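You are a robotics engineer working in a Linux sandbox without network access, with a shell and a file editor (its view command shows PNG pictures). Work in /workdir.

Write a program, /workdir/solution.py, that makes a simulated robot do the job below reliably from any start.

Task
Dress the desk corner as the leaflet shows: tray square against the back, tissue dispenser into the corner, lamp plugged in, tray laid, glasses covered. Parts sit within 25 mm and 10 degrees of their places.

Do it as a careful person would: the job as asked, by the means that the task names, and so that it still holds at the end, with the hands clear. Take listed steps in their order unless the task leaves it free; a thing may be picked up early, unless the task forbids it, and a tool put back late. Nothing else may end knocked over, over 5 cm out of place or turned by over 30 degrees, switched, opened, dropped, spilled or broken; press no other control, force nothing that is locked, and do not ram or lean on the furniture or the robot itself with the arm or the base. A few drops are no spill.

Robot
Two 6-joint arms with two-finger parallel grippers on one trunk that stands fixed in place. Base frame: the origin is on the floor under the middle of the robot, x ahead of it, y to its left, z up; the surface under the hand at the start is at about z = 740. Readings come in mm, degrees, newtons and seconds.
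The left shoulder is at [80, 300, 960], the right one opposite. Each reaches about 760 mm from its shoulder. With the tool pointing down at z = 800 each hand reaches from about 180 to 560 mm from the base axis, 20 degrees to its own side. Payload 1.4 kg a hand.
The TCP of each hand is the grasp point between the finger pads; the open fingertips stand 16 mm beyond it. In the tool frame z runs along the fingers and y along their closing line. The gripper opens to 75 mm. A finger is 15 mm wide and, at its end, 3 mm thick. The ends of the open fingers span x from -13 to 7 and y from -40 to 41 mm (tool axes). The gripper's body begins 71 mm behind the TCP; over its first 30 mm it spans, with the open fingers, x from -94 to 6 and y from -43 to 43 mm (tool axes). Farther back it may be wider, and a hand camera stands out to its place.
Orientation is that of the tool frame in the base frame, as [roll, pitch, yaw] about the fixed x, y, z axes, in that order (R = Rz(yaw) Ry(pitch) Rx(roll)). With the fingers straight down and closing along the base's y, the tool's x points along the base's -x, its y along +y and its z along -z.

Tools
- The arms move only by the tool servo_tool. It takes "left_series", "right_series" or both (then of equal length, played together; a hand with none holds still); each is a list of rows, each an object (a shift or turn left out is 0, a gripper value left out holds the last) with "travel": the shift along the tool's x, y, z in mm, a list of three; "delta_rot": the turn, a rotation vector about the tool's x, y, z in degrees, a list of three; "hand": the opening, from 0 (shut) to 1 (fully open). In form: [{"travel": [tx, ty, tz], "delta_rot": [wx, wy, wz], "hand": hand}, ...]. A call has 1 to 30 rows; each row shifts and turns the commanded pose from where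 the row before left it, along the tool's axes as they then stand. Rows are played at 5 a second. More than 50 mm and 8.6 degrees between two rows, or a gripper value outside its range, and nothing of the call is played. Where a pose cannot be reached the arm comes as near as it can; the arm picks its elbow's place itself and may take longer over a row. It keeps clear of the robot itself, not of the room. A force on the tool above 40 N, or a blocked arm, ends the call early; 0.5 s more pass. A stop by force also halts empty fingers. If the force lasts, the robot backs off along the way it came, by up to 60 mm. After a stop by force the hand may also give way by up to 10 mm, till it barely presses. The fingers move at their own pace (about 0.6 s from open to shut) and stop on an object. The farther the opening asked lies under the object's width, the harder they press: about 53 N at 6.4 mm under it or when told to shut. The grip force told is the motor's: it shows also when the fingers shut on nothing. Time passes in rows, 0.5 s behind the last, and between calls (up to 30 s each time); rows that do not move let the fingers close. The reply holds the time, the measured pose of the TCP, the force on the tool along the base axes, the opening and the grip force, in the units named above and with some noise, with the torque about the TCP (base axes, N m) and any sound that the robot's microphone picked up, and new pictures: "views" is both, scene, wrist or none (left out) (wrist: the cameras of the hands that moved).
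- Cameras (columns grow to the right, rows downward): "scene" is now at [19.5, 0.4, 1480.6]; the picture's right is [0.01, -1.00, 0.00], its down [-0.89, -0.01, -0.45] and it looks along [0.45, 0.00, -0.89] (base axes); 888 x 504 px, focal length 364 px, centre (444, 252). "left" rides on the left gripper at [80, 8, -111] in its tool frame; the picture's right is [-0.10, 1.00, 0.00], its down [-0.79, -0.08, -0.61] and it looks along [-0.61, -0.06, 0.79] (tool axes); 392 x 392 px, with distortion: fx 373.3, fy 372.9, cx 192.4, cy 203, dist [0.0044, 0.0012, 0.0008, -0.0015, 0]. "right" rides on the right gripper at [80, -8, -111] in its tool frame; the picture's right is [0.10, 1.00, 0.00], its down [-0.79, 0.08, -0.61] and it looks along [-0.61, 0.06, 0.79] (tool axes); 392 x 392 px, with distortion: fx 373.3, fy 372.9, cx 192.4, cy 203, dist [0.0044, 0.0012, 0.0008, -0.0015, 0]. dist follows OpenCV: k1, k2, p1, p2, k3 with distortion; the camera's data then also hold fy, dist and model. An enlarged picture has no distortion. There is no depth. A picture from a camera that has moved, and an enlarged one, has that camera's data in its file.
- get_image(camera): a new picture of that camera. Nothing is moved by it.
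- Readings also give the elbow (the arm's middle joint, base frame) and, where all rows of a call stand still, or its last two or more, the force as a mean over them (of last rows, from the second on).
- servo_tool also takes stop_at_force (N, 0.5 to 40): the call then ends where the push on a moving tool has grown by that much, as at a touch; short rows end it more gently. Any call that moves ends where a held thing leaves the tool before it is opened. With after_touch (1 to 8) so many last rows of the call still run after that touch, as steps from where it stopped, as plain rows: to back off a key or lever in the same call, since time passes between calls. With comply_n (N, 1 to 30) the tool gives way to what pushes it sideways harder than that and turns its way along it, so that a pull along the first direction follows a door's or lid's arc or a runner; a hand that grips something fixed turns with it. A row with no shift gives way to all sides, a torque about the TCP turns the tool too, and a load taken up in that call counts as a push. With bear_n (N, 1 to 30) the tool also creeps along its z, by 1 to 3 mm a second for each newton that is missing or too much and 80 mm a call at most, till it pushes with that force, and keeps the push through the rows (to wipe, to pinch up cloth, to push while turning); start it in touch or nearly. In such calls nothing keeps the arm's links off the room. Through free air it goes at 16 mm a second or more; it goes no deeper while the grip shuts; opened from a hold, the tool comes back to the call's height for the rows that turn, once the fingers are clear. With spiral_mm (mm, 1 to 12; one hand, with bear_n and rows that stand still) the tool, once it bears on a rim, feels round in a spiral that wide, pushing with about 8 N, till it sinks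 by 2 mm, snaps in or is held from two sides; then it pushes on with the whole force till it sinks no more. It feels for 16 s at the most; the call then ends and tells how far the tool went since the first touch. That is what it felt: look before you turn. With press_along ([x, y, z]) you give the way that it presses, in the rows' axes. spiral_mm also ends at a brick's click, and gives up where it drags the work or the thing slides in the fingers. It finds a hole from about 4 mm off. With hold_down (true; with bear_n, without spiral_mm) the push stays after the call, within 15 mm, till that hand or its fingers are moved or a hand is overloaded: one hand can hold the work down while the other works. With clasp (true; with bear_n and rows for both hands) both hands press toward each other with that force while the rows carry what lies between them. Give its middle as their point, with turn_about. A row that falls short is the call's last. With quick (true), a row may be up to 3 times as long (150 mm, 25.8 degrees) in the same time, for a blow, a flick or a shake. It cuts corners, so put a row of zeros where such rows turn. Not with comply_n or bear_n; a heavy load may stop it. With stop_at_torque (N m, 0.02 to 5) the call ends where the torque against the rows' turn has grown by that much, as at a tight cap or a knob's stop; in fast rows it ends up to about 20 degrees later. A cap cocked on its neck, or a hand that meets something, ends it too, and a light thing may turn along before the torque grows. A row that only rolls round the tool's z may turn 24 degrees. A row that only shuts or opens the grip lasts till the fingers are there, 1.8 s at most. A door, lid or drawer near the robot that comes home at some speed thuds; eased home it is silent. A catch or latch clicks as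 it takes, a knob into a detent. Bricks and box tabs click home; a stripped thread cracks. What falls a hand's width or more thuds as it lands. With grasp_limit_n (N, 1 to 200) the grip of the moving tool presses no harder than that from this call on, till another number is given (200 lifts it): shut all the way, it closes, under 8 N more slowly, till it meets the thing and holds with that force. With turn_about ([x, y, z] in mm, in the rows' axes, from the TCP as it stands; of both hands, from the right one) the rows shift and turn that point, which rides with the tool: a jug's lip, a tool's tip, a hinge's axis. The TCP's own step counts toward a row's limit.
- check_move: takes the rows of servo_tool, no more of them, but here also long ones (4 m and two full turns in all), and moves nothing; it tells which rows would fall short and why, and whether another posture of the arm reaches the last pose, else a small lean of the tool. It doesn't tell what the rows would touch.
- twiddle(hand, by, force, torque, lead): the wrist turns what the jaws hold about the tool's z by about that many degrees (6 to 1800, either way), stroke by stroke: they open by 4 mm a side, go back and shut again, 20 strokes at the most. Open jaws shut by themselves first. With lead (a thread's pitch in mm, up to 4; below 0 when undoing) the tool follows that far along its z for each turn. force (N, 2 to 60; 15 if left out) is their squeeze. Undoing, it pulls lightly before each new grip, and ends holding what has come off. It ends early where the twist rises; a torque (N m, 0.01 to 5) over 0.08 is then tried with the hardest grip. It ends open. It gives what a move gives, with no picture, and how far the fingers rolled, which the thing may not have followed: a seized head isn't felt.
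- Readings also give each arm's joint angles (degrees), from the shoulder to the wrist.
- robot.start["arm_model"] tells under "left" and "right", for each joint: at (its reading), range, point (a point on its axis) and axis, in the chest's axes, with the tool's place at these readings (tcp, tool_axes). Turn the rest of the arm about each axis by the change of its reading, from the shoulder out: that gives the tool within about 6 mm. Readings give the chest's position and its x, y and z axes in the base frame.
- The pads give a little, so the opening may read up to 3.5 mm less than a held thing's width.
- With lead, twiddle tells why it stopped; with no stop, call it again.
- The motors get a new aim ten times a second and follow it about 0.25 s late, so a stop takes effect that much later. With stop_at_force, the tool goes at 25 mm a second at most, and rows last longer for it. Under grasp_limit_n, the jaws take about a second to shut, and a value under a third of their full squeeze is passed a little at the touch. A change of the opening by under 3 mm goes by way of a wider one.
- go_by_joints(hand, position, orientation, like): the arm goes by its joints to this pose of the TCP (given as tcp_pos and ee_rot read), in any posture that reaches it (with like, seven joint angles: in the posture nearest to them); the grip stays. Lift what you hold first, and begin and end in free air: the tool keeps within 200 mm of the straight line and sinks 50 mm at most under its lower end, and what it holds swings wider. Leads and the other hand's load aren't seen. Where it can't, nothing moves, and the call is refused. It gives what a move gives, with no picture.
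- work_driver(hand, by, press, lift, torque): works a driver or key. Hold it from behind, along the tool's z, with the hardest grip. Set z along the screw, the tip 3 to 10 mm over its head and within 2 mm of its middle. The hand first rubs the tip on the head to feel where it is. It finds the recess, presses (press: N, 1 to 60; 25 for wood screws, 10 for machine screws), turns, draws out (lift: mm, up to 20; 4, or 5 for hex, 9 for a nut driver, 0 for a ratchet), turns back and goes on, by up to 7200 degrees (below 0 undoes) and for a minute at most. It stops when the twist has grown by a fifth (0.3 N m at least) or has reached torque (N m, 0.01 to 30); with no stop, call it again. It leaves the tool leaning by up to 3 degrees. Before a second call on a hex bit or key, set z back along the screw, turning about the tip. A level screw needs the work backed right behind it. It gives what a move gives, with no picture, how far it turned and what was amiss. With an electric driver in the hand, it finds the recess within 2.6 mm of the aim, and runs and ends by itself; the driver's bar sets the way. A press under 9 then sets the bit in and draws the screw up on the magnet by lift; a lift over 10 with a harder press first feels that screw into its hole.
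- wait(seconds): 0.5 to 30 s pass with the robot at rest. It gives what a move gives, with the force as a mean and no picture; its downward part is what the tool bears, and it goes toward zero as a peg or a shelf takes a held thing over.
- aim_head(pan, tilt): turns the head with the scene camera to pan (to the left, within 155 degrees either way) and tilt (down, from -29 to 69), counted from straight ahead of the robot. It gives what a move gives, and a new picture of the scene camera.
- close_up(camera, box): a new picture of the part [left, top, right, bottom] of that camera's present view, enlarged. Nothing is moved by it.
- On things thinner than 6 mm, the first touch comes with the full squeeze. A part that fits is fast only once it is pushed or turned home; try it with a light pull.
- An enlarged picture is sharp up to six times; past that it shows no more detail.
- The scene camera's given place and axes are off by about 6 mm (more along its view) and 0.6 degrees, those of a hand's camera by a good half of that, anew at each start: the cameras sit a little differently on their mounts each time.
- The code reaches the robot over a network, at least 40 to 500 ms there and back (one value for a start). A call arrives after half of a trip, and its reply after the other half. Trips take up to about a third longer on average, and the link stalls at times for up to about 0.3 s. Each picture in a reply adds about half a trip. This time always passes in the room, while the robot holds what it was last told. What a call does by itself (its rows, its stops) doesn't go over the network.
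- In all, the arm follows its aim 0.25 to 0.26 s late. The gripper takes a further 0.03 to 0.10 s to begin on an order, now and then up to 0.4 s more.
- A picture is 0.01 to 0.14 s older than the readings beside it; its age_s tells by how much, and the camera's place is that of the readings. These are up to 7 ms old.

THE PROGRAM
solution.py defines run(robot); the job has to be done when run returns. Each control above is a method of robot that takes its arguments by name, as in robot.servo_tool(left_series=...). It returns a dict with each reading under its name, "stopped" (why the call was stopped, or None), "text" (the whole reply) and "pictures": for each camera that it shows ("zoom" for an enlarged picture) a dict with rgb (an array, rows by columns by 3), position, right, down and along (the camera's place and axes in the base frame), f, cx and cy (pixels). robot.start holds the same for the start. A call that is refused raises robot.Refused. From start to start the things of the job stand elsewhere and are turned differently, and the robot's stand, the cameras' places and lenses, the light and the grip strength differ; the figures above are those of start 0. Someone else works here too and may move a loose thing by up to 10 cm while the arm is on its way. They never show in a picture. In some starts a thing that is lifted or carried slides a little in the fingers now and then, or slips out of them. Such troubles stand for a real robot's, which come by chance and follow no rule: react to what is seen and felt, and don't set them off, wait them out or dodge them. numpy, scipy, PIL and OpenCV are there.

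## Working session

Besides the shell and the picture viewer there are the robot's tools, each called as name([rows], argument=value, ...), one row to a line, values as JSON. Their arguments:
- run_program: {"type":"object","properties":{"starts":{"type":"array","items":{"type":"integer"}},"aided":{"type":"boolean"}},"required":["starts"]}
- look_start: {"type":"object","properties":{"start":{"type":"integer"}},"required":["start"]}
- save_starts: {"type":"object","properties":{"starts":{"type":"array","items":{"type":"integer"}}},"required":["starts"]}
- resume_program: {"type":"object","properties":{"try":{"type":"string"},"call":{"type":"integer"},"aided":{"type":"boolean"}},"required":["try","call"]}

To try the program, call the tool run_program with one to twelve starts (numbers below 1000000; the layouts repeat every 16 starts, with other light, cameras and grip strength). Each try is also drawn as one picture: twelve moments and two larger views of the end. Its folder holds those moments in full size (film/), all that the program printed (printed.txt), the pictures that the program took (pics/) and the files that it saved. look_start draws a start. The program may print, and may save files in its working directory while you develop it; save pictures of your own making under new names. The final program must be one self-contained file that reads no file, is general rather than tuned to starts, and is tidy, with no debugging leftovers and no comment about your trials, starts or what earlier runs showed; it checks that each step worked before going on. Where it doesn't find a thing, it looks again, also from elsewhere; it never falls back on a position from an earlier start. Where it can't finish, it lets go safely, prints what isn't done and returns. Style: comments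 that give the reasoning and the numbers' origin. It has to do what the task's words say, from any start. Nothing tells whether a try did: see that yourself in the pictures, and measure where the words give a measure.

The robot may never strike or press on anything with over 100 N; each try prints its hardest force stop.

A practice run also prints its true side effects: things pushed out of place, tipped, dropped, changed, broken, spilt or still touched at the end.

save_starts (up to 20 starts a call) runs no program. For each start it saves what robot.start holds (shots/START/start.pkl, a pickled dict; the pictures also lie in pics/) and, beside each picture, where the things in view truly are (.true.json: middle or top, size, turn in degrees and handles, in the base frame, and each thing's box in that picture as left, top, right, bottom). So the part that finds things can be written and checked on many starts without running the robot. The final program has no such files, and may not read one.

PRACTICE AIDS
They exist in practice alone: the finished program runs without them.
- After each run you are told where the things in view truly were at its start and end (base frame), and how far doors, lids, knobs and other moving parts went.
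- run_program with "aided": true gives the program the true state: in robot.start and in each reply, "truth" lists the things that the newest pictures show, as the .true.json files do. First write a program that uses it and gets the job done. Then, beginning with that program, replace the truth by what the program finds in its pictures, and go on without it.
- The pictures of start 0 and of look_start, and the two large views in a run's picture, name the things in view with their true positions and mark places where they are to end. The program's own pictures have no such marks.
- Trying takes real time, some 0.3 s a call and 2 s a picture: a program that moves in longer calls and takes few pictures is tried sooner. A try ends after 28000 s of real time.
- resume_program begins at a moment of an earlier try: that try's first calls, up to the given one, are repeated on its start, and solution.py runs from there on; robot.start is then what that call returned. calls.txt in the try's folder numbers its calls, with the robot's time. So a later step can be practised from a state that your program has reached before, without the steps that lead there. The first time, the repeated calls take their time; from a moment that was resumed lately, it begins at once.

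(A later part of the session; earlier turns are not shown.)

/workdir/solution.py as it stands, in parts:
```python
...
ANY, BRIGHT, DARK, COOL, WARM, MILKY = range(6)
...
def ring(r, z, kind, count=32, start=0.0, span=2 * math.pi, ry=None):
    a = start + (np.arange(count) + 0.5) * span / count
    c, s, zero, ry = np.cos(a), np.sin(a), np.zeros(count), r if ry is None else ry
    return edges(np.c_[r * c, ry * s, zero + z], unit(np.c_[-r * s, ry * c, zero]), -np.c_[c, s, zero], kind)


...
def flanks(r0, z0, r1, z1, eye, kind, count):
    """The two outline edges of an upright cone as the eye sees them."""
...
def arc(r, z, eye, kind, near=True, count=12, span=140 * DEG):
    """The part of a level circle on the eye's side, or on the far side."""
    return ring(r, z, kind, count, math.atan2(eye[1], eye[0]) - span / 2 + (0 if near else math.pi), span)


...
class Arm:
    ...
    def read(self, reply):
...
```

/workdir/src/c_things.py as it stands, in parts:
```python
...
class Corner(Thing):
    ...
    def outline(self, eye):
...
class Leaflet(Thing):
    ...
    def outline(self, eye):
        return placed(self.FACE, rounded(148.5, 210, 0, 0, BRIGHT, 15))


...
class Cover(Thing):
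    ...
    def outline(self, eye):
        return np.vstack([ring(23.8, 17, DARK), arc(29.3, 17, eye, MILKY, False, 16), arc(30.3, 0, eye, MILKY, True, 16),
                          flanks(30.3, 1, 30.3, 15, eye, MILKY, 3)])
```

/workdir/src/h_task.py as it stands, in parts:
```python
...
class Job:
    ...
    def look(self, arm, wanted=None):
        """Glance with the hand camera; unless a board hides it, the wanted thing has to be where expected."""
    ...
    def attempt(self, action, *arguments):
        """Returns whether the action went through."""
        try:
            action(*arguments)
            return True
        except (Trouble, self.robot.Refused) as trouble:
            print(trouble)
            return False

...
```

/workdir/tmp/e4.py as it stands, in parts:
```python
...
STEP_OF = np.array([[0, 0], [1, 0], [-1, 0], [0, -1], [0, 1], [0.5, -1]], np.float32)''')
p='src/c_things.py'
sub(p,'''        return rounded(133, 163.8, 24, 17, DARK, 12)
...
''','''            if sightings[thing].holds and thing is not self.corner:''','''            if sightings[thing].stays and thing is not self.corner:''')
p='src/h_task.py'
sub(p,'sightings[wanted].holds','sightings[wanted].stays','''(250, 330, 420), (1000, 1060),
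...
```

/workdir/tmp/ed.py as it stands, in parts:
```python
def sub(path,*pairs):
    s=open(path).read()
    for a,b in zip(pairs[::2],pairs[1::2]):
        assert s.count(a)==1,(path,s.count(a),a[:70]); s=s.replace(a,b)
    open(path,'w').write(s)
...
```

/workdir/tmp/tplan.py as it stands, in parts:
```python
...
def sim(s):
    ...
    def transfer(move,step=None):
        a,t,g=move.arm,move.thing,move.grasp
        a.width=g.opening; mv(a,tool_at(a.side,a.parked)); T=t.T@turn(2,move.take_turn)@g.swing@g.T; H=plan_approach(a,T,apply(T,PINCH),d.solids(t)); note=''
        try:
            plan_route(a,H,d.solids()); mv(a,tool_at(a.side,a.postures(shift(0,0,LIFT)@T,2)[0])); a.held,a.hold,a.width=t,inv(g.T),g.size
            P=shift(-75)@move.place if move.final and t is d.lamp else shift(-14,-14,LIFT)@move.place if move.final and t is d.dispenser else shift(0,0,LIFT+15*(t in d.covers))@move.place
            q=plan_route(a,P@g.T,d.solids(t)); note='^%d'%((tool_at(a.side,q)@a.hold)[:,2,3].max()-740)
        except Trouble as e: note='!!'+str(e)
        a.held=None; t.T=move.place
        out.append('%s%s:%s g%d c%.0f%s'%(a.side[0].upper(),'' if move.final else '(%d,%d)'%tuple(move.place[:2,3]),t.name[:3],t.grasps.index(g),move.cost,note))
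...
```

```bash
cd /workdir && cat src/f_desk.py; sed -n 1,25p src/a_geometry.py
```

```text
# ---------------------------------------------------------------------------
# What is known of the desk
# ---------------------------------------------------------------------------
class Sighting:
    """A thing's outline fitted to pictures near a trial pose, and how far the pictures bear it out."""

    def __init__(self, views, thing, guess):
        self.T, self.guess = guess.T, guess
        weights, times, score, faced = np.abs(thing.samples[:, 4]), 0, 0, False
        for view in views:
            poses = facing(view, thing, self.T[None])
            faces = thing.samples[:, 5:] @ apply(inv(poses[0]), view.eye) >= 0
            seen, faced = faces & view.sees(apply(poses[0], thing.samples[:, :3]), guess.hulls), faced | faces
            times, score = times + seen, score + colour_scores(view, thing.samples[seen], poses)[0]
        self.visible = weights @ np.minimum(times, 2) / weights.sum()  # 1: all of it shows; 2: all of it twice
        self.colour = score / max(weights @ times, 0.1)
        self.merit = (self.colour + guess.share) * math.sqrt(self.visible)
        # True sightings reach 0.7 or more in both measures; look-alikes fail in at least one.
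        self.holds = (self.visible > 0.3 and guess.seen >= 15 and min(self.colour, guess.share) > 0.45
                      and self.colour + guess.share > 1.25)
        self.telling = faced[thing.samples[:, 4] > 0].all()  # it was seen from the side that tells it from others
        # From low down the colour samples miss, but an outline that stays put tells enough.
        self.stays = self.holds or guess.seen >= 12 and guess.share > 0.7
        self.gone = not self.stays and guess.seen >= 12 and guess.share < 0.5


def facing(view, thing, poses):
    """The poses, turned toward the eye if the thing is round."""
    if thing.period:
        return poses
    eye = apply(inv(poses), view.eye)
    return poses @ turn(2, np.arctan2(eye[:, 1], eye[:, 0]))


class Desk:
    def __init__(self, robot):
        self.robot = robot
        self.corner, self.leaflet, self.tray, self.dispenser = Corner(), Leaflet(), Tray(), Dispenser()
        self.lamp, self.remote = Lamp(), Remote()
        self.bottles, self.tumblers, self.covers = [Bottle(), Bottle()], [Tumbler(), Tumbler()], [Cover(), Cover()]
        # The most distinct things are sought first, so that they can't be taken for the others.
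        self.loose = [self.tray, self.dispenser, *self.bottles, self.lamp, *self.covers, self.remote, *self.tumblers]
        self.uneven = []  # places where a load came down on something unseen
        self.plain, self.given_scene_pose, self.scene_pose, self.wood = None, None, None, {}

    def known(self, *without):
        return [t for t in [self.corner, self.leaflet] + self.loose if t.T is not None and t not in without]

    def missing(self, *more):
        return [thing for thing in [*more, *self.loose] if thing.T is None]

    def solids(self, *without):
        return [solid for thing in self.known(*without) for solid in thing.solids_at(thing.T)]

    def hulls(self, *without):
        robot = [part.hull for part in (ROBOT_BODY, *PARKED_BULK.values())]
        return robot + [hull for thing in self.known(*without) for hull in thing.hulls()]

    def places(self, step, margin=0):
        """Points all over the desk top; before the corner is found, all over the arms' range."""
        if self.corner.T is None:
            return grid(np.arange(250, 850, step), np.arange(-450, 550, step), [DESK_Z])
        x0, x1, y0, y1 = np.array(DESK_AREA) + (margin, -margin, margin, -margin)
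        return apply(self.corner.T, grid(np.arange(x0, x1, step), np.arange(y0, y1, step), [0]))

    def floor(self, places):
        """The height at which something stands at these places: on the tray or on the desk."""
        if self.tray.T is None:
            return np.full(len(places), DESK_Z)
        return DESK_Z + Tray.FLOOR * (Tray.bulk.at(self.tray.T).distance(places * (1, 1, 0) + (DESK_Z + 9) * UP) < 0)

    def find_wood(self, view, camera):
        """Take the wood's colour from the warmer half of the bare desk; if little shows, from before.

        Wood is the warmest thing about, by 0.12 or more, which tells it from things not yet found.
        """
        def middle(shades, percentile):
            return np.median(shades[shades[:, 1] >= np.percentile(shades[:, 1], percentile)], axis=0)

        if camera not in self.wood:
            self.wood[camera] = middle(view.shade[::4, ::4].reshape(-1, 3), 85)
        points = self.places(12, 20)
        shades = sample(view.shade, view.project(points[view.sees(points, self.hulls())]))
        shades = shades[shades[:, 1] > self.wood[camera][1] - 0.07]
        if len(shades) > 30:
            self.wood[camera] = middle(shades, 30)
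        view.wood = self.wood[camera]

    def sighting(self, views, thing, T, doubt):
        """Fit the thing's outline, starting from T, which may be off by doubt."""
        guess = thing.guess(T, doubt, self.hulls(thing))
        if len(views) > 1:  # only the nearest that show it, as colours and fine edges fade with the distance
            merits = np.array([len(guess.edges_in(view)) / norm(T[:3, 3] - view.eye) ** 3 for view in views])
            views = [views[k] for k in np.argsort(-merits)[:3] if merits[k] >= 0.25 * merits.max()]
        reach = np.clip(1.5 * doubt * max(view.f / norm(T[:3, 3] - view.eye) for view in views), 4, 20)
        cameras = [Guess(view.T, view.doubt) for view in views]
        fit_outlines(views, cameras, [guess], (reach, 0.7 * reach, 0.4 * reach + 2, 3, 2.5))
        sighting = Sighting(views, thing, guess)
        for view, camera in zip(views, cameras):
            view.T = camera.base
        return sighting

    def search(self, views, thing, doubt=0):
        """Look for the thing all over the pictures; returns the best sighting that holds, if any."""
        places, hulls = self.places(thing.step, thing.inset), self.hulls(thing)
        if thing is not self.tray:
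            places[:, 2] = self.floor(places)
        colour, points = thing.anchors
        height, likely = points[0][2] * UP, np.zeros(len(places), bool)
        for view in views:
            near = cv2.dilate(view.colour(colour), np.ones((3, 3)))
            hits = sample(near, view.project(places + height), cv2.BORDER_CONSTANT) > 0
            likely[hits] |= view.sees(places[hits] + height, hulls)
        places = places[likely]
        places = places[gaps(self.solids(thing), places[:, None] + 12 * UP, 0) > 8]
        trials = [standing(*places.T, yaw) @ shift(-x, -y) for yaw in thing.yaws for x, y, _ in points]
        scores = np.zeros((len(trials), len(places)))
        for view in views:
            p = view.local(places + height)
            shown = (np.abs(p[:, :2]) < p[:, 2:] * view.centre / view.f + thing.reach).all(1)
            shown[shown] = in_sight(view.eye, places[shown] + height, hulls)
            scores[:, shown] += [colour_scores(view, thing.samples, facing(view, thing, poses[shown]))
                                 for poses in trials]
        which, scores, found = scores.argmax(0), scores.max(0) / np.abs(thing.samples[:, 4]).sum(), []
        while len(scores) and scores.max() > 0.1 and len(found) < 4:
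            k = scores.argmax()
            found.append(max((self.sighting(views, thing, trials[which[k]][k] @ variant, 2 * thing.step + doubt)
                              for variant in thing.variants), key=lambda s: s.merit + s.holds))
            scores[norm(places - places[k]) < 5 * thing.step] = -1
        found += [self.sighting(views, thing, home, 6) for home in thing.homes
                  if not any(norm(home[:3, 3] - other.T[:3, 3]) < 30 for other in self.known(thing, self.tray))]
        return max((s for s in found if s.holds and s.telling), key=lambda s: s.merit, default=None)

    def scene_view(self):
        """The scene camera's picture at twice its size, put together from four close-ups."""
        plain = self.plain
        height, width = plain["rgb"].shape[:2]
        whole = dict(plain, rgb=np.zeros((2 * height, 2 * width, 3), np.uint8),
                     f=2 * plain["f"], cx=2 * plain["cx"], cy=2 * plain["cy"])
        for left, top in grid((0, width // 2), (0, height // 2)).tolist():
            part = self.robot.close_up(camera="scene", box=[left, top, left + width // 2, top + height // 2])
            part = part["pictures"]["zoom"]
            scale = whole["f"] / part["f"]
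            to_whole = np.array([[scale, 0, whole["cx"] - 0.5 - scale * (part["cx"] - 0.5)],
                                 [0, scale, whole["cy"] - 0.5 - scale * (part["cy"] - 0.5)]])
            cv2.warpAffine(part["rgb"], to_whole, (2 * width, 2 * height), whole["rgb"], cv2.INTER_NEAREST,
                           cv2.BORDER_TRANSPARENT)
        view = View(whole)
        if self.scene_pose is not None:
            view.T = self.scene_pose
        self.find_wood(view, "scene")
        return view

    def calibrate_scene(self, view):
        """Fit the scene camera's pose to the robot's own front edge and to everything known."""
        def front_edge(_):
            sides = [line((135, y, 860), (160, y, 860), (0, -y, 0), DARK, 6) for y in (-430, 430)]
            front = [line((162, -430, 860), (162, 430, 860), (-1, 0, 0), kind, 40) for kind in (DARK, COOL)]
            return np.vstack(sides + front)

        things = [thing for thing in self.known() if thing is not self.leaflet]
        camera = Guess(self.given_scene_pose, [5, 5, 7] + [0.6 * DEG] * 3)
        camera.u = np.linalg.solve(camera.root, twist_of(inv(camera.base) @ view.T))
        guesses = [thing.guess(thing.T, 15, self.hulls(thing)) for thing in things]
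        fit_outlines([view], [camera], guesses + [Guess(np.eye(4), [0.5, 0.5, 0.5, 0, 0, 0], front_edge)],
                     (20, 14, 10, 6, 4, 3, 2.5) if len(things) == 1 else (4, 3, 2.5))
        self.scene_pose = view.T
        for thing, guess in zip(things, guesses):
            thing.T = guess.T

    def update(self, view, doubt):
        """Check each thing where it is believed to be, then search for those that are missing."""
        for thing in self.known(self.corner):
            sighting = max((self.sighting([view], thing, thing.T, off) for off in (3, 10)), key=lambda s: s.merit)
            if sighting.holds:
                thing.T, thing.doubt = sighting.T, doubt
            elif sighting.visible > 0.6:
                thing.lose()
        self.seek([view], self.missing(self.leaflet), doubt)

    def seek(self, views, things, doubt):
        """Find these things afresh; returns those that two pictures don't yet bear out."""
        unsure = []
        for thing in things:
            thing.T = None
        for thing in things:
            sighting = self.search(views, thing)
            if sighting:
                thing.T, thing.doubt = sighting.T, doubt
            if not sighting or sighting.visible < thing.enough or any(isinstance(t, thing.mimics) for t in unsure):
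                unsure.append(thing)
        return unsure

    def find_corner(self):
        """Find the socket with the head camera, turned elsewhere if need be; from then on the head stays as it is."""
        for pan, tilt in ((0, 60), (0, 50), (20, 55), (-20, 55)):
            self.plain = self.robot.aim_head(pan=pan, tilt=tilt)["pictures"]["scene"]
            view = self.scene_view()
            sighting = self.search([view], self.corner)
            if sighting:
                self.corner.T, self.given_scene_pose = sighting.T, view.T
                self.calibrate_scene(view)
                self.find_wood(view, "scene")
                self.seek([view], self.missing(self.leaflet), 1.0)
                self.calibrate_scene(view)
                return self.update(view, 1.0)

    def spot_corner(self, arm):
        """Look for the socket with a hand camera whose true pose is still some degrees in doubt."""
        view = arm.view()
        self.find_wood(view, arm.side)
        view.doubt = np.array([8, 8, 8, 2.5 * DEG, 2.5 * DEG, 2.5 * DEG])
        sighting = self.search([view], self.corner, 25)
        if sighting:
            self.corner.T = sighting.T

    def survey(self):
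        """Look over the desk with the scene camera; the arms must be out of its sight."""
        view = self.scene_view()
        self.update(view, 1.0)
        return view

    def glance(self, arm):
        """Look with the hand camera, which corrects the hand's pose and the things in sight.

        Returns the view and a sighting for each thing that should show in it.
        """
        view = arm.view()
        self.find_wood(view, arm.side)
        sightings = {arm.held: self.look_at_load(view, arm)} if arm.held else {}

        def fresh(things):
            return [thing.guess(thing.T, max(thing.doubt, 0.5), self.hulls(thing)) for thing in things]

        things = self.known(arm.held, self.leaflet)
        parts = [guess.edges_in(view) for guess in fresh(things)]
        things, E = [thing for thing, part in zip(things, parts) if len(part) > 5], np.vstack(parts)
        if not things:
            return view, sightings
        # How far off the edges may show, as an angle: from the hand's turns and from its shifts.
        root = arm.guess().root
        spread = norm(root[3:]).max() + norm(root[:3]).max() / np.median(norm(E[:, :3] - view.eye))
        reach = np.clip(2 * spread * view.f, 6, 16)
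        starts = [view.T] + (rough_aims(view, E, min(2 * spread, 8 * DEG), 3) if spread > 1.3 * DEG else [])
        fits = []
        for start in starts:
            hand, guesses = arm.guess(), fresh(things)
            hand.u = np.linalg.solve(hand.root, twist_of(inv(hand.base) @ start @ inv(arm.mount)))
            agreed = fit_outlines([view], [hand], guesses, (reach, 0.8 * reach, 0.5 * reach + 1, 4, 3, 2.5), arm.mount)
            fits.append((agreed - hand.u @ hand.u, hand, guesses))
        _, hand, guesses = max(fits, key=lambda fit: fit[0])
        view.T = hand.T @ arm.mount
        self.last_hand = hand  # DEV
        if hand.share > 0.45 and hand.seen > 20:
            arm.learn(hand)
        for thing, guess in zip(things, guesses):
            sighting = Sighting([view], thing, guess)
            if not sighting.stays and guess.seen >= 12:  # it may only be a little farther off than was thought
                loosely = self.sighting([view], thing, thing.T, 10)
                sighting = loosely if loosely.holds else sighting
            if sighting.stays and sighting.visible > 0.3 and thing is not self.corner:  # a sliver would mislead
                thing.T, thing.doubt = sighting.T, 1.0
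            elif sighting.gone and sighting.visible > 0.6 and thing is not self.corner:
                thing.doubt = 3.0
            sightings[thing] = sighting
        return view, sightings

    def look_at_load(self, view, arm):
        """See how the held thing lies in the fingers: as before, as it was taken, or else sunk or swung between the pads."""
        thing, tool = arm.held, arm.T
        pinch = standing(*apply(tool, PINCH), heading_of(tool))

        def slipped(sunk, swung):
            return pinch @ shift(0, 0, -sunk) @ turn(1, swung * DEG) @ inv(pinch) @ thing.T

        def fitted(T, reaches):
            axes, point = (inv(T) @ pinch)[:3, :3], (inv(T) @ pinch)[:3, 3]
            rates = np.block([[axes, np.cross(point, axes.T).T], [np.zeros((3, 3)), axes]])
            guess = Guess(T, rates * thing.play, thing.outline, self.hulls(thing))
            fit_outlines([view], [Guess(view.T, np.zeros(6))], [guess], reaches)
            return guess

        def merit(guess):
            return guess.share - 0.01 * norm(apply(guess.T, thing.skin) - apply(thing.T, thing.skin)).mean() ** 0.5

        narrow, wide = (7, 4, 3, 2.5), (20, 13, 8, 4, 3, 2.5)
        as_taken = tool @ arm.first_hold if thing.lifted else thing.T
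        guess = max(fitted(thing.T, narrow), fitted(thing.T, wide), fitted(as_taken, narrow), key=merit)
        if guess.share < 0.92 and thing.lifted:
            slid = max((fitted(slipped(*slip), wide) for slip in thing.slips), key=merit)
            # Among so many tries one fits a little better by chance; a real slide halves the misfit.
            if 1.05 - slid.share < 0.5 * (1.05 - guess.share):
                guess = slid
        if guess.share > 0.5:
            arm.hold, thing.T = arm.hold @ inv(thing.T) @ guess.T, guess.T
        return Sighting([view], thing, guess)
"""Dress the desk corner: tray, tissue dispenser, lamp, bottles, remote, tumblers, covers.

The scene camera finds every thing by its colours and fits its outline.  The hand cameras
measure how far each hand truly is from where it is read, and how a thing lies in the fingers.
Grasps and paths are planned against a model of the desk, and each step is checked by a new look.

Lengths are mm, angles radians, poses 4x4 matrices in the base frame.
"""
import math
from collections import Counter
from functools import cached_property

import cv2
import numpy as np
from scipy.linalg import block_diag
from scipy.spatial import ConvexHull
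from scipy.spatial.transform import Rotation

# ---------------------------------------------------------------------------
# Geometry
# ---------------------------------------------------------------------------
DEG = math.pi / 180
UP = np.array([0.0, 0.0, 1.0])
FAR = 40.0  # gaps wider than this count alike
```

```bash
cd /workdir/tmp && sed -i 's/a.held=None; t.T=move.place/a.held=None; t.T=move.place; t.snapped=move.final/' tplan.py && (python3 tplan.py 0 1 2 3 4 5 6 7 > o1.txt 2>&1 &); cd /workdir/tmp; python3 tplan.py 8 9 10 11 12 13 14 15 > o2.txt 2>&1; sleep 15; cat o1.txt o2.txt | sed -E 's/ g[0-9]+//g; s/\([0-9-]+,[0-9-]+\)/()/g; s/\[[^]]*\]//g; s/ \| / /g' | cut -c1-260
```

```text
0 29s R:tray n31 c0 L:tis c3^39 L:lam c8^105 R:bot c1^55 R:bot c1^59 L():rem c10^40 L:rem c2^96 R:tum c0^60 R:tum c0^55 R:cov c4^128 R:cov c4^125
1 31s L:tray n31 c5 L:tis c3^41 L:lam c8^98 L:bot c1^59 R:bot c1^58 L():rem c20^44 L:rem c2^98 R:tum c0^63 R:tum c0^54 R:cov c6^130 R:cov c3^126
2 26s L:tray n31 c0 L():lam c1^41 L:tis c3^64 L:lam c10^100 R:bot c1^56 R:bot c1^57 L:rem c2^92 R:tum c0^61 R:tum c1^56 R:cov c4^129 R:cov c3^126
3 25s R:tray n31 c0 L:tis c4^40 L:lam c8^99 R:bot c1^57 R:bot c1^57 L:rem c2^93 R:tum c0^61 R:tum c0^54 R:cov c4^129 R:cov c3^126
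4 32s L:tray n31 c1 L:tis c4^40 L:lam c8^98 L:bot c1^56 R:bot c1^121 L():rem c28^205 L:rem c1^94 L:tum c0^58 R:tum c1^56 L:cov c4^124 R:cov c4^128
5 32s L:tray n21 c8 L:tray n31 c0 L():lam c1^40 L:tis c3^40 L:lam c8^99 R:bot c1^57 R:bot c1^57 L:rem c2^117 R:tum c0^61 R:tum c0^54 R:cov c4^129 R:cov c3^126
6 32s R:tray n31 c0 L:tis c4^56 L():lam c13^39 R:lam c8^79 R:bot c1^56 R:bot c1^59 L():rem c10^91 R:rem c2^57 R:tum c0^63 R:tum c0^56 R:cov c5^130 R:cov c4^128
7 26s L:tray n31 c0 L:tis c3^41 L:lam c8^100 R:bot c1^56 R:bot c1^58 L:rem c2^96 R:tum c0^62 R:tum c1^57 R:cov c5^130 R:cov c3^127
8 29s R:tray n31 c0 L:tis c3^41 L:lam c9^98 R:bot c1^57 R:bot c1^57 L():rem c11^40 L:rem c2^94 R:tum c0^63 R:tum c0^56 R:cov c5^130 R:cov c3^126
9 36s L():tis c1^198 R:tray n20 c7 L:tray n31 c0 L:tis c4^209 L:lam c8^98 L:bot c1^59 R:bot c1^60 L():rem c23^51 L:rem c2^98 R:tum c0^62 R:tum c0^57 L:cov c5^124 R:cov c4^126
10 28s R:tray n31 c0 L:tis c3^40 L:lam c12^101 R:bot c1^57 R:bot c1^58 L():rem c10^45 L:rem c3^98 R:tum c0^62 R:tum c0^58 R:cov c5^130 R:cov c4^126
11 33s L:tray n31 c0 L:tis c3^39 L():lam c13^39 L:lam c8^117 R:bot c1^57 R:bot c4^210 L():rem c10^43 L:rem c3^92 R:tum c0^60 R:tum c0^54 R:cov c4^128 R:cov c4^125
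12 30s R:tray n31 c0 L:tis c3^40 L():lam c13^39 L:lam c8^99 R:bot c1^56 R:bot c1^57 L:rem c7^105 R:tum c0^61 R:tum c0^57 R:cov c4^129 R:cov c3^126
13 31s L:tray n31 c0 L:tis c4^39 L:lam c8^116 L:bot c1^59 R:bot c1^57 L():rem c31^47 L:rem c2^96 R:tum c0^63 R:tum c0^56 L:cov c4^125 R:cov c4^126
14 33s R:tray n31 c2 L:tis c4^64 L():lam c13^39 L:lam c8^137 R:bot c1^54 R:bot c1^56 L:rem c3^98 R:tum c0^59 R:tum c0^54 R:cov c3^127 R:cov c4^124
15 19s L:tray n31 c0 L:tis c3^41 L:lam c9^101 R:bot c1^58 R:bot c1^58 L:rem c3^94 R:tum c0^62 R:tum c0^55 R:cov c5^130 R:cov c3^127
```

```bash
cd /workdir && grep -l "left the tool\|slipped out" runs/*/dev.txt | while read f; do n=$(grep -n "left the tool\|slipped out" $f | head -1 | cut -d: -f1); echo "$f: $(head -$n $f | grep 'DEV took' | tail -1 | cut -c1-40) | $(sed -n ${n}p $f | cut -c1-70) | $(tail -2 $f | head -1 | cut -c1-80)"; done; sed -n 82,90p runs/051_start47/dev.txt | cut -c1-250
```

```text
runs/022_start3/dev.txt: #192 DEV took bottle 47.9 [ 0.7  0.4 -0. | #193 the bottle slipped out of the fingers | #478 Not done: []
runs/024_start4/dev.txt: #281 DEV took bottle 47.8 [1.1 0.8 0.8] | #282 the bottle slipped out of the fingers | #1006 Not done: the remote, the left tumbler, the right tumbler, the left cover,
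runs/029_start9/dev.txt: #354 DEV took remote 41.4 [ 0.1 -0.4  0. | #358 REPLY servo_tool stopped in row 30 (left hand): the held thing le | #597 The desk corner is dressed.
runs/031_start18/dev.txt: #260 DEV took remote 41.4 [ 0.  -1.  -0. | #261 REPLY servo_tool stopped in row 7 (left hand): the held thing lef | #430 The desk corner is dressed.
runs/037_start33/dev.txt: #194 DEV took bottle 48.1 [-0.6  0.7  0. | #195 REPLY servo_tool stopped in row 8 (left hand): the held thing lef | #459 The desk corner is dressed.
runs/051_start46/dev.txt: #212 DEV took bottle 48.1 [1.6 1.  0.8] | #213 REPLY servo_tool stopped in row 7 (right hand): the held thing le | #458 The desk corner is dressed.
runs/051_start47/dev.txt: #268 DEV took tumbler 52.1 [ 0.7  0.2 -0 | #271 REPLY servo_tool stopped in row 22 (right hand): the held thing l | #714 Not done: the right tumbler, the left cover, the right cover
runs/051_start48/dev.txt: #260 DEV took remote 41.4 [-2.3 -0.3  4. | #263 REPLY servo_tool stopped in row 13 (left hand): the held thing le | #469 The desk corner is dressed.
runs/054_start61/dev.txt: #353 DEV took tumbler 51.8 [0.5 0.2 0.2] | #356 REPLY servo_tool stopped in row 16 (right hand): the held thing l | #467 The desk corner is dressed.
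runs/054_start62/dev.txt: #313 DEV took tumbler 52.2 [-0.9 -0.4 -0 | #316 REPLY servo_tool heard: crash|stopped in row 17 (right hand): the | #769 Not done: the right tumbler, the left cover, the right cover
#260 DEV move right tumbler 0.3 [429.9  93.  744.1] True 4
#263 g051 r [ 347. -487.  882.] d [0.8 0.8 0.2] [-0.1  0.2 -0.1] n56 sh1.00 u0.4 tum:0.9/1.0/1.0(0,-3,-0)
#265 g052 r [ 373. -502.  843.] d [ 0.3 -0.1 -0.3] [-0.1  0.1  0. ] n56 sh1.00 u0.7 tum:0.9/1.0/1.0(1,-3,-0)
#268 DEV took tumbler 52.1 [ 0.7  0.2 -0.2]
#270 g053 r [ 404. -520.  841.] d [0. 0. 0.] [-0. -0. -0.]  *tum:0.6/0.5/0.8X(0,-3,32)
#271 REPLY servo_tool stopped in row 22 (right hand): the held thing left the tool; the commanded pose is now the measured one
#271 the right arm stopped: stopped in row 22 (right hand): the held thing left the tool; the commanded pose is now the measured one
#280 seek 1 0.2s
#280 s054 tra(-3,-2,-0,0d) tis(-1,-2,-0,-0d) bot(-0,-2,1) bot(0,-3,1) lam(-0,-2,-0,-0d tilt91) cov(0,-2,1) cov(-1,-3,1) rem(0,-3,1,0d) tumMISSING tum(-0,-2,-0)
```

```bash
cd /workdir && cat tmp/build.py; cat > tmp/p.py <<'E'
from ed import *
sub('src/h_task.py','''        except (Trouble, self.robot.Refused) as trouble:
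''','''        except (Trouble, ValueError, self.robot.Refused) as trouble:  # ValueError: a fit or plan had nothing to go on
''')
sub('src/a_geometry.py','''The scene camera finds every thing by its colours and fits its outline.  The hand cameras
measure how far each hand truly is from where it is read, and how a thing lies in the fingers.
Grasps and paths are planned against a model of the desk, and each step is checked by a new look.
''','''The head camera finds every thing by its colours and fits its outline; what it can't see, or all
of it on a robot without one, is sought with the hand cameras.  These also measure how far each
hand truly is from where it is read, and how a thing lies in the fingers.  Grasps and paths are
planned against a model of the desk, and each step is checked by a new look before the next begins.
''')
sub('src/f_desk.py','''"""See how the held thing lies in the fingers: as before, as it was taken, or else sunk or swung between the pads."""''','''"""See how the held thing lies in the fingers: as before, as it was taken, or else sunk or swung."""''')
sub('src/c_things.py','''        return np.vstack([ring(23.8, 17, DARK), arc(29.3, 17, eye, MILKY, False, 16), arc(30.3, 0, eye, MILKY, True, 16),
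                          flanks(30.3, 1, 30.3, 15, eye, MILKY, 3)])''','''        return np.vstack([ring(23.8, 17, DARK), arc(29.3, 17, eye, MILKY, False, 16),
                          arc(30.3, 0, eye, MILKY, True, 16), flanks(30.3, 1, 30.3, 15, eye, MILKY, 3)])''')
E
PYTHONPATH=tmp python3 tmp/p.py
cat > tmp/build.py <<'E'
import sys,glob
s=''.join(open(f).read() for f in sorted(glob.glob('/workdir/src/[a-z]_*.py')))
if not sys.argv[1:]: s=''.join(l for l in s.splitlines(True) if 'DEV' not in l)
for f in sys.argv[1:]: s+='\n'+open(f).read()
compile(s,'solution.py','exec')
open('/workdir/solution.py','w').write(s)
E
python3 tmp/build.py; awk 'length>120{print FNR": "length}' solution.py; wc -l solution.py; python3 -m pyflakes solution.py 2>&1 | head; python3 tmp/build.py tmp/dev.py
```

```text
import sys,glob
src=''.join(open(f).read() for f in sorted(glob.glob('/workdir/src/[a-z]_*.py')))
for extra in sys.argv[1:]: src+='\n'+open(extra).read()
open('/workdir/solution.py','w').write(src)
compile(src,'solution.py','exec')
2198 solution.py
python3.13: No module named pyflakes
```

run_program(starts=[67,68,69,70,71,72,73,74,75,76,77,78], aided=true)

```text
start 67: the program ran to its end; ended at 775 s after 398 calls; force stops 0; side effects: none; picture: runs/055_start67/film.png
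truly, at the start (base frame, mm): guest tray middle [391.0, -9.0, 749.0], turned -95.0 degrees; tissue dispenser middle [359.0, 296.0, 769.0], turned -31.0 degrees; mini water bottle middle [421.0, -245.0, 808.0], turned -174.0 degrees; small tumbler middle [377.0, -492.0, 781.0], turned 132.0 degrees; glass cover middle [281.0, -263.0, 748.0], turned 105.0 degrees; mini water bottle middle [504.0, -350.0, 808.0], turned -107.0 degrees; small tumbler middle [384.0, -408.0, 781.0], turned -176.0 degrees; glass cover middle [291.0, -394.0, 748.0], turned -94.0 degrees; television handset middle [419.0, 492.0, 749.0], turned -49.0 degrees; plug-in lamp middle [279.0, 452.0, 771.0], turned -105.0 degrees
truly, at the end (base frame, mm): guest tray middle [426.0, -10.0, 749.0], turned -90.0 degrees; tissue dispenser middle [446.0, 326.0, 769.0], turned 0.0 degrees; mini water bottle middle [496.0, -114.0, 812.0], turned -174.0 degrees; small tumbler middle [379.0, 96.0, 785.0], turned -114.0 degrees; glass cover middle [379.0, -115.0, 820.0], turned 105.0 degrees; mini water bottle middle [497.0, 96.0, 812.0], turned -66.0 degrees; small tumbler middle [380.0, -115.0, 785.0], turned -146.0 degrees; glass cover middle [378.0, 97.0, 820.0], turned -124.0 degrees; television handset middle [410.0, -10.0, 753.0], turned -90.0 degrees; plug-in lamp middle [537.0, -10.0, 825.0], turned -89.0 degrees
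The desk corner is dressed.
calls 398 cpu 69

start 68: the program ran to its end; ended at 1138 s after 444 calls; force stops 0; side effects: none; picture: runs/055_start68/film.png
truly, at the start (base frame, mm): guest tray middle [369.0, 161.0, 749.0], turned -88.0 degrees; tissue dispenser middle [274.0, 507.0, 769.0], turned 172.0 degrees; mini water bottle middle [308.0, -186.0, 808.0], turned 62.0 degrees; small tumbler middle [509.0, -61.0, 781.0], turned -14.0 degrees; glass cover middle [241.0, -72.0, 748.0], turned -87.0 degrees; mini water bottle middle [503.0, -201.0, 808.0], turned -132.0 degrees; small tumbler middle [409.0, -125.0, 781.0], turned -47.0 degrees; glass cover middle [209.0, -188.0, 748.0], turned -4.0 degrees; plug-in lamp middle [350.0, 695.0, 771.0], turned -88.0 degrees; leaflet middle [691.0, -192.0, 873.0], turned -93.0 degrees
truly, at the end (base frame, mm): guest tray middle [374.0, 185.0, 749.0], turned -91.0 degrees; tissue dispenser middle [396.0, 526.0, 769.0], turned 180.0 degrees; mini water bottle middle [441.0, 296.0, 812.0], turned 122.0 degrees; small tumbler middle [331.0, 86.0, 785.0], turned -30.0 degrees; glass cover middle [329.0, 296.0, 820.0], turned 18.0 degrees; mini water bottle middle [448.0, 87.0, 812.0], turned -117.0 degrees; small tumbler middle [329.0, 296.0, 785.0], turned -1.0 degrees; glass cover middle [332.0, 85.0, 820.0], turned 131.0 degrees; television handset middle [360.0, 190.0, 753.0], turned -90.0 degrees; plug-in lamp middle [488.0, 190.0, 825.0], turned -90.0 degrees
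The desk corner is dressed.
calls 444 cpu 88

start 69: the program ran to its end; ended at 943 s after 475 calls; force stops 0; side effects: none; picture: runs/055_start69/film.png
truly, at the start (base frame, mm): guest tray middle [388.0, -51.0, 749.0], turned -3.0 degrees; tissue dispenser middle [415.0, 240.0, 769.0], turned 168.0 degrees; mini water bottle middle [425.0, -257.0, 808.0], turned 17.0 degrees; small tumbler middle [353.0, -365.0, 781.0], turned -23.0 degrees; glass cover middle [305.0, -270.0, 748.0], turned -161.0 degrees; mini water bottle middle [535.0, -365.0, 808.0], turned -100.0 degrees; small tumbler middle [537.0, -462.0, 781.0], turned 3.0 degrees; glass cover middle [262.0, -389.0, 748.0], turned 87.0 degrees; television handset middle [490.0, 545.0, 749.0], turned -117.0 degrees; plug-in lamp middle [352.0, 396.0, 771.0], turned -67.0 degrees
truly, at the end (base frame, mm): guest tray middle [426.0, -9.0, 749.0], turned -90.0 degrees; tissue dispenser middle [446.0, 326.0, 769.0], turned 180.0 degrees; mini water bottle middle [497.0, 96.0, 812.0], turned 48.0 degrees; small tumbler middle [380.0, 95.0, 785.0], turned 37.0 degrees; glass cover middle [379.0, -116.0, 820.0], turned -146.0 degrees; mini water bottle middle [496.0, -114.0, 812.0], turned -85.0 degrees; small tumbler middle [380.0, -115.0, 785.0], turned 33.0 degrees; glass cover middle [379.0, 95.0, 820.0], turned 57.0 degrees; television handset middle [411.0, -9.0, 753.0], turned -90.0 degrees; plug-in lamp middle [537.0, -10.0, 825.0], turned -89.0 degrees
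the tissue dispenser was not caught
The desk corner is dressed.
calls 475 cpu 85

start 70: the program ran to its end; ended at 1031 s after 510 calls; force stops 0; side effects: none; picture: runs/055_start70/film.png
truly, at the start (base frame, mm): guest tray middle [491.0, -58.0, 749.0], turned -104.0 degrees; tissue dispenser middle [500.0, 226.0, 769.0], turned -11.0 degrees; mini water bottle middle [532.0, -463.0, 808.0], turned 178.0 degrees; small tumbler middle [525.0, -297.0, 781.0], turned -76.0 degrees; glass cover middle [395.0, -378.0, 748.0], turned -109.0 degrees; mini water bottle middle [623.0, -414.0, 808.0], turned 161.0 degrees; small tumbler middle [514.0, -386.0, 781.0], turned -178.0 degrees; glass cover middle [512.0, -546.0, 748.0], turned 72.0 degrees; television handset middle [521.0, 469.0, 749.0], turned 127.0 degrees; plug-in lamp middle [383.0, 421.0, 771.0], turned -100.0 degrees
truly, at the end (base frame, mm): guest tray middle [526.0, -60.0, 749.0], turned -90.0 degrees; tissue dispenser middle [546.0, 276.0, 769.0], turned 0.0 degrees; mini water bottle middle [598.0, 46.0, 812.0], turned -88.0 degrees; small tumbler middle [481.0, 47.0, 785.0], turned -76.0 degrees; glass cover middle [482.0, 48.0, 820.0], turned 147.0 degrees; mini water bottle middle [598.0, -164.0, 812.0], turned -169.0 degrees; small tumbler middle [479.0, -164.0, 785.0], turned -137.0 degrees; glass cover middle [479.0, -164.0, 820.0], turned 117.0 degrees; television handset middle [507.0, -62.0, 753.0], turned -90.0 degrees; plug-in lamp middle [638.0, -60.0, 825.0], turned -91.0 degrees
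the tissue dispenser is not where it was
the bottle slipped out of the fingers
the right arm stopped: stopped in row 7 (right hand): the held thing left the tool; the commanded pose is now the measured one
The desk corner is dressed.
calls 510 cpu 87

start 71: the program ran to its end; ended at 940 s after 399 calls; force stops 0; side effects: none; picture: runs/055_start71/film.png
truly, at the start (base frame, mm): guest tray middle [461.0, -4.0, 749.0], turned -86.0 degrees; tissue dispenser middle [410.0, 266.0, 769.0], turned -6.0 degrees; mini water bottle middle [422.0, -263.0, 808.0], turned -46.0 degrees; small tumbler middle [572.0, -278.0, 781.0], turned -147.0 degrees; glass cover middle [320.0, -305.0, 748.0], turned -116.0 degrees; mini water bottle middle [450.0, -479.0, 808.0], turned -89.0 degrees; small tumbler middle [464.0, -402.0, 781.0], turned -76.0 degrees; glass cover middle [315.0, -436.0, 748.0], turned 176.0 degrees; television handset middle [456.0, 549.0, 749.0], turned -76.0 degrees; plug-in lamp middle [337.0, 451.0, 771.0], turned -90.0 degrees
truly, at the end (base frame, mm): guest tray middle [476.0, -10.0, 749.0], turned -90.0 degrees; tissue dispenser middle [496.0, 326.0, 769.0], turned 0.0 degrees; mini water bottle middle [545.0, 96.0, 812.0], turned -15.0 degrees; small tumbler middle [429.0, -115.0, 785.0], turned -162.0 degrees; glass cover middle [428.0, -115.0, 820.0], turned -101.0 degrees; mini water bottle middle [546.0, -115.0, 812.0], turned -28.0 degrees; small tumbler middle [431.0, 97.0, 785.0], turned -16.0 degrees; glass cover middle [432.0, 99.0, 820.0], turned 11.0 degrees; television handset middle [460.0, -9.0, 753.0], turned -90.0 degrees; plug-in lamp middle [587.0, -11.0, 825.0], turned -89.0 degrees
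The desk corner is dressed.
calls 399 cpu 68

start 72: the program ran to its end; ended at 1086 s after 528 calls; force stops 0; side effects: none; picture: runs/055_start72/film.png
truly, at the start (base frame, mm): guest tray middle [403.0, 30.0, 749.0], turned 83.0 degrees; tissue dispenser middle [363.0, 349.0, 769.0], turned -3.0 degrees; mini water bottle middle [540.0, -239.0, 808.0], turned -99.0 degrees; small tumbler middle [370.0, -201.0, 781.0], turned -115.0 degrees; glass cover middle [381.0, -328.0, 748.0], turned -81.0 degrees; mini water bottle middle [491.0, -321.0, 808.0], turned -152.0 degrees; small tumbler middle [549.0, -430.0, 781.0], turned -10.0 degrees; glass cover middle [399.0, -421.0, 748.0], turned -4.0 degrees; television handset middle [410.0, 529.0, 749.0], turned 65.0 degrees; plug-in lamp middle [241.0, 492.0, 771.0], turned -90.0 degrees
truly, at the end (base frame, mm): guest tray middle [426.0, 43.0, 749.0], turned 90.0 degrees; tissue dispenser middle [446.0, 376.0, 769.0], turned 0.0 degrees; mini water bottle middle [500.0, -64.0, 812.0], turned -99.0 degrees; small tumbler middle [380.0, -64.0, 785.0], turned -69.0 degrees; glass cover middle [380.0, -64.0, 820.0], turned -18.0 degrees; mini water bottle middle [500.0, 144.0, 812.0], turned -77.0 degrees; small tumbler middle [380.0, 145.0, 785.0], turned 60.0 degrees; glass cover middle [380.0, 144.0, 820.0], turned 81.0 degrees; television handset middle [411.0, 39.0, 753.0], turned -90.0 degrees; plug-in lamp middle [538.0, 40.0, 825.0], turned -90.0 degrees
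something lies under the bottle
the cover is not where it was
The desk corner is dressed.
calls 528 cpu 93

start 73: the program ran to its end; ended at 1088 s after 505 calls; force stops 0; side effects: none; picture: runs/055_start73/film.png
truly, at the start (base frame, mm): guest tray middle [328.0, 58.0, 749.0], turned 8.0 degrees; tissue dispenser middle [312.0, 349.0, 769.0], turned 38.0 degrees; mini water bottle middle [283.0, -262.0, 808.0], turned -1.0 degrees; small tumbler middle [365.0, -261.0, 781.0], turned 97.0 degrees; glass cover middle [300.0, -172.0, 748.0], turned -126.0 degrees; mini water bottle middle [408.0, -149.0, 808.0], turned 120.0 degrees; small tumbler middle [257.0, -397.0, 781.0], turned -66.0 degrees; glass cover middle [210.0, -306.0, 748.0], turned -177.0 degrees; television handset middle [431.0, 547.0, 749.0], turned 102.0 degrees; leaflet middle [691.0, -256.0, 873.0], turned -86.0 degrees
truly, at the end (base frame, mm): guest tray middle [376.0, 87.0, 749.0], turned 90.0 degrees; tissue dispenser middle [396.0, 426.0, 769.0], turned 0.0 degrees; mini water bottle middle [441.0, -19.0, 812.0], turned -31.0 degrees; small tumbler middle [331.0, 196.0, 785.0], turned 142.0 degrees; glass cover middle [331.0, -12.0, 820.0], turned -96.0 degrees; mini water bottle middle [449.0, 195.0, 812.0], turned 151.0 degrees; small tumbler middle [331.0, -13.0, 785.0], turned 39.0 degrees; glass cover middle [331.0, 198.0, 820.0], turned 3.0 degrees; television handset middle [358.0, 91.0, 753.0], turned -90.0 degrees; plug-in lamp middle [488.0, 90.0, 825.0], turned -90.0 degrees
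the tissue dispenser is not where it was
The desk corner is dressed.
calls 505 cpu 99

start 74: the program ran to its end; ended at 1105 s after 536 calls; force stops 0; side effects: none; picture: runs/055_start74/film.png
truly, at the start (base frame, mm): guest tray middle [412.0, 54.0, 749.0], turned -93.0 degrees; tissue dispenser middle [367.0, 330.0, 769.0], turned 172.0 degrees; mini water bottle middle [485.0, -287.0, 808.0], turned -25.0 degrees; small tumbler middle [519.0, -420.0, 781.0], turned -9.0 degrees; glass cover middle [257.0, -202.0, 748.0], turned 139.0 degrees; mini water bottle middle [381.0, -426.0, 808.0], turned -75.0 degrees; small tumbler middle [294.0, -431.0, 781.0], turned 17.0 degrees; glass cover middle [358.0, -249.0, 748.0], turned -179.0 degrees; television handset middle [550.0, 539.0, 749.0], turned 88.0 degrees; plug-in lamp middle [338.0, 495.0, 771.0], turned -52.0 degrees
truly, at the end (base frame, mm): guest tray middle [427.0, 38.0, 749.0], turned -90.0 degrees; tissue dispenser middle [446.0, 374.0, 769.0], turned -180.0 degrees; mini water bottle middle [497.0, -63.0, 812.0], turned -25.0 degrees; small tumbler middle [384.0, 150.0, 785.0], turned 66.0 degrees; glass cover middle [383.0, 150.0, 820.0], turned 35.0 degrees; mini water bottle middle [497.0, 148.0, 812.0], turned -18.0 degrees; small tumbler middle [379.0, -64.0, 785.0], turned 43.0 degrees; glass cover middle [379.0, -64.0, 820.0], turned -148.0 degrees; television handset middle [410.0, 41.0, 753.0], turned -90.0 degrees; plug-in lamp middle [538.0, 40.0, 825.0], turned -91.0 degrees
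the left arm stopped: stopped in row 11 (left hand): the held thing left the tool; the commanded pose is now the measured one
the tumbler is not where it was
the cover does not go over the glass
The desk corner is dressed.
calls 536 cpu 98

start 75: the program ran to its end; ended at 1025 s after 487 calls; force stops 0; side effects: none; picture: runs/055_start75/film.png
truly, at the start (base frame, mm): guest tray middle [327.0, -9.0, 749.0], turned -97.0 degrees; tissue dispenser middle [384.0, 288.0, 769.0], turned 151.0 degrees; mini water bottle middle [451.0, -437.0, 808.0], turned 155.0 degrees; small tumbler middle [349.0, -280.0, 781.0], turned 135.0 degrees; glass cover middle [222.0, -265.0, 748.0], turned 8.0 degrees; mini water bottle middle [581.0, -150.0, 808.0], turned 110.0 degrees; small tumbler middle [355.0, -446.0, 781.0], turned -109.0 degrees; glass cover middle [259.0, -374.0, 748.0], turned 153.0 degrees; television handset middle [463.0, 493.0, 749.0], turned 76.0 degrees; plug-in lamp middle [219.0, 463.0, 771.0], turned -116.0 degrees
truly, at the end (base frame, mm): guest tray middle [376.0, -19.0, 749.0], turned -90.0 degrees; tissue dispenser middle [396.0, 326.0, 769.0], turned 180.0 degrees; mini water bottle middle [446.0, 96.0, 812.0], turned -160.0 degrees; small tumbler middle [330.0, -115.0, 785.0], turned -156.0 degrees; glass cover middle [331.0, -114.0, 820.0], turned 23.0 degrees; mini water bottle middle [448.0, -115.0, 812.0], turned 140.0 degrees; small tumbler middle [329.0, 95.0, 785.0], turned 60.0 degrees; glass cover middle [329.0, 95.0, 820.0], turned -42.0 degrees; television handset middle [358.0, -10.0, 753.0], turned -90.0 degrees; plug-in lamp middle [488.0, -10.0, 825.0], turned -89.0 degrees
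the tumbler is not where it was
the right arm stopped: stopped in row 17 (right hand): the held thing left the tool; the commanded pose is now the measured one
The desk corner is dressed.
calls 487 cpu 82

start 76: the program ran to its end; ended at 906 s after 447 calls; force stops 0; side effects: none; picture: runs/055_start76/film.png
truly, at the start (base frame, mm): guest tray middle [413.0, -7.0, 749.0], turned -96.0 degrees; tissue dispenser middle [394.0, 272.0, 769.0], turned -10.0 degrees; mini water bottle middle [489.0, -287.0, 808.0], turned 166.0 degrees; small tumbler middle [474.0, -362.0, 781.0], turned 5.0 degrees; glass cover middle [367.0, -246.0, 748.0], turned 9.0 degrees; mini water bottle middle [442.0, -434.0, 808.0], turned -83.0 degrees; small tumbler middle [280.0, -456.0, 781.0], turned 41.0 degrees; glass cover middle [369.0, -339.0, 748.0], turned -75.0 degrees; television handset middle [509.0, 489.0, 749.0], turned -46.0 degrees; plug-in lamp middle [270.0, 421.0, 771.0], turned -58.0 degrees
truly, at the end (base frame, mm): guest tray middle [426.0, -10.0, 749.0], turned -90.0 degrees; tissue dispenser middle [446.0, 326.0, 769.0], turned 0.0 degrees; mini water bottle middle [497.0, 97.0, 812.0], turned 150.0 degrees; small tumbler middle [379.0, 94.0, 785.0], turned 97.0 degrees; glass cover middle [376.0, -115.0, 820.0], turned 9.0 degrees; mini water bottle middle [498.0, -114.0, 812.0], turned -116.0 degrees; small tumbler middle [377.0, -115.0, 785.0], turned 138.0 degrees; glass cover middle [378.0, 95.0, 820.0], turned 10.0 degrees; television handset middle [409.0, -10.0, 753.0], turned -90.0 degrees; plug-in lamp middle [537.0, -11.0, 825.0], turned -89.0 degrees
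the left arm stopped: stopped in row 7 (left hand): the held thing left the tool; the commanded pose is now the measured one
the right arm stopped: stopped in row 15 (right hand): the held thing left the tool; the commanded pose is now the measured one
The desk corner is dressed.
calls 447 cpu 80

start 77: the program ran to its end; ended at 968 s after 413 calls; force stops 0; side effects: none; picture: runs/055_start77/film.png
truly, at the start (base frame, mm): guest tray middle [327.0, 69.0, 749.0], turned -95.0 degrees; tissue dispenser middle [368.0, 365.0, 769.0], turned -12.0 degrees; mini water bottle middle [426.0, -165.0, 808.0], turned -67.0 degrees; small tumbler middle [291.0, -353.0, 781.0], turned 57.0 degrees; glass cover middle [253.0, -173.0, 748.0], turned 26.0 degrees; mini water bottle middle [393.0, -256.0, 808.0], turned 119.0 degrees; small tumbler middle [486.0, -249.0, 781.0], turned -92.0 degrees; glass cover middle [225.0, -264.0, 748.0], turned -90.0 degrees; plug-in lamp middle [355.0, 612.0, 771.0], turned -89.0 degrees; leaflet middle [692.0, -260.0, 873.0], turned -82.0 degrees
truly, at the end (base frame, mm): guest tray middle [376.0, 81.0, 749.0], turned -90.0 degrees; tissue dispenser middle [396.0, 425.0, 769.0], turned 0.0 degrees; mini water bottle middle [449.0, 195.0, 812.0], turned -37.0 degrees; small tumbler middle [330.0, -14.0, 785.0], turned 147.0 degrees; glass cover middle [331.0, 198.0, 820.0], turned 69.0 degrees; mini water bottle middle [447.0, -15.0, 812.0], turned 104.0 degrees; small tumbler middle [332.0, 197.0, 785.0], turned -46.0 degrees; glass cover middle [329.0, -14.0, 820.0], turned -30.0 degrees; television handset middle [361.0, 91.0, 753.0], turned -90.0 degrees; plug-in lamp middle [488.0, 90.0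, 825.0], turned -91.0 degrees
The desk corner is dressed.
calls 413 cpu 80

start 78: the program ran to its end; ended at 846 s after 422 calls; force stops 0; side effects: none; picture: runs/055_start78/film.png
truly, at the start (base frame, mm): guest tray middle [347.0, -18.0, 749.0], turned -97.0 degrees; tissue dispenser middle [381.0, 260.0, 769.0], turned 6.0 degrees; mini water bottle middle [495.0, -464.0, 808.0], turned -78.0 degrees; small tumbler middle [430.0, -274.0, 781.0], turned 136.0 degrees; glass cover middle [238.0, -294.0, 748.0], turned -61.0 degrees; mini water bottle middle [398.0, -464.0, 808.0], turned -66.0 degrees; small tumbler middle [275.0, -543.0, 781.0], turned -47.0 degrees; glass cover middle [338.0, -352.0, 748.0], turned -75.0 degrees; television handset middle [462.0, 454.0, 749.0], turned -160.0 degrees; plug-in lamp middle [202.0, 417.0, 771.0], turned -106.0 degrees; leaflet middle [669.0, -390.0, 873.0], turned -88.0 degrees
truly, at the end (base frame, mm): guest tray middle [376.0, -62.0, 749.0], turned -90.0 degrees; tissue dispenser middle [396.0, 276.0, 769.0], turned 0.0 degrees; mini water bottle middle [446.0, -164.0, 812.0], turned -63.0 degrees; small tumbler middle [329.0, -165.0, 785.0], turned 166.0 degrees; glass cover middle [329.0, -164.0, 820.0], turned 43.0 degrees; mini water bottle middle [447.0, 46.0, 812.0], turned -37.0 degrees; small tumbler middle [330.0, 46.0, 785.0], turned 73.0 degrees; glass cover middle [329.0, 46.0, 820.0], turned -60.0 degrees; television handset middle [357.0, -58.0, 753.0], turned -90.0 degrees; plug-in lamp middle [488.0, -60.0, 825.0], turned -90.0 degrees
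The desk corner is dressed.
calls 422 cpu 73
```

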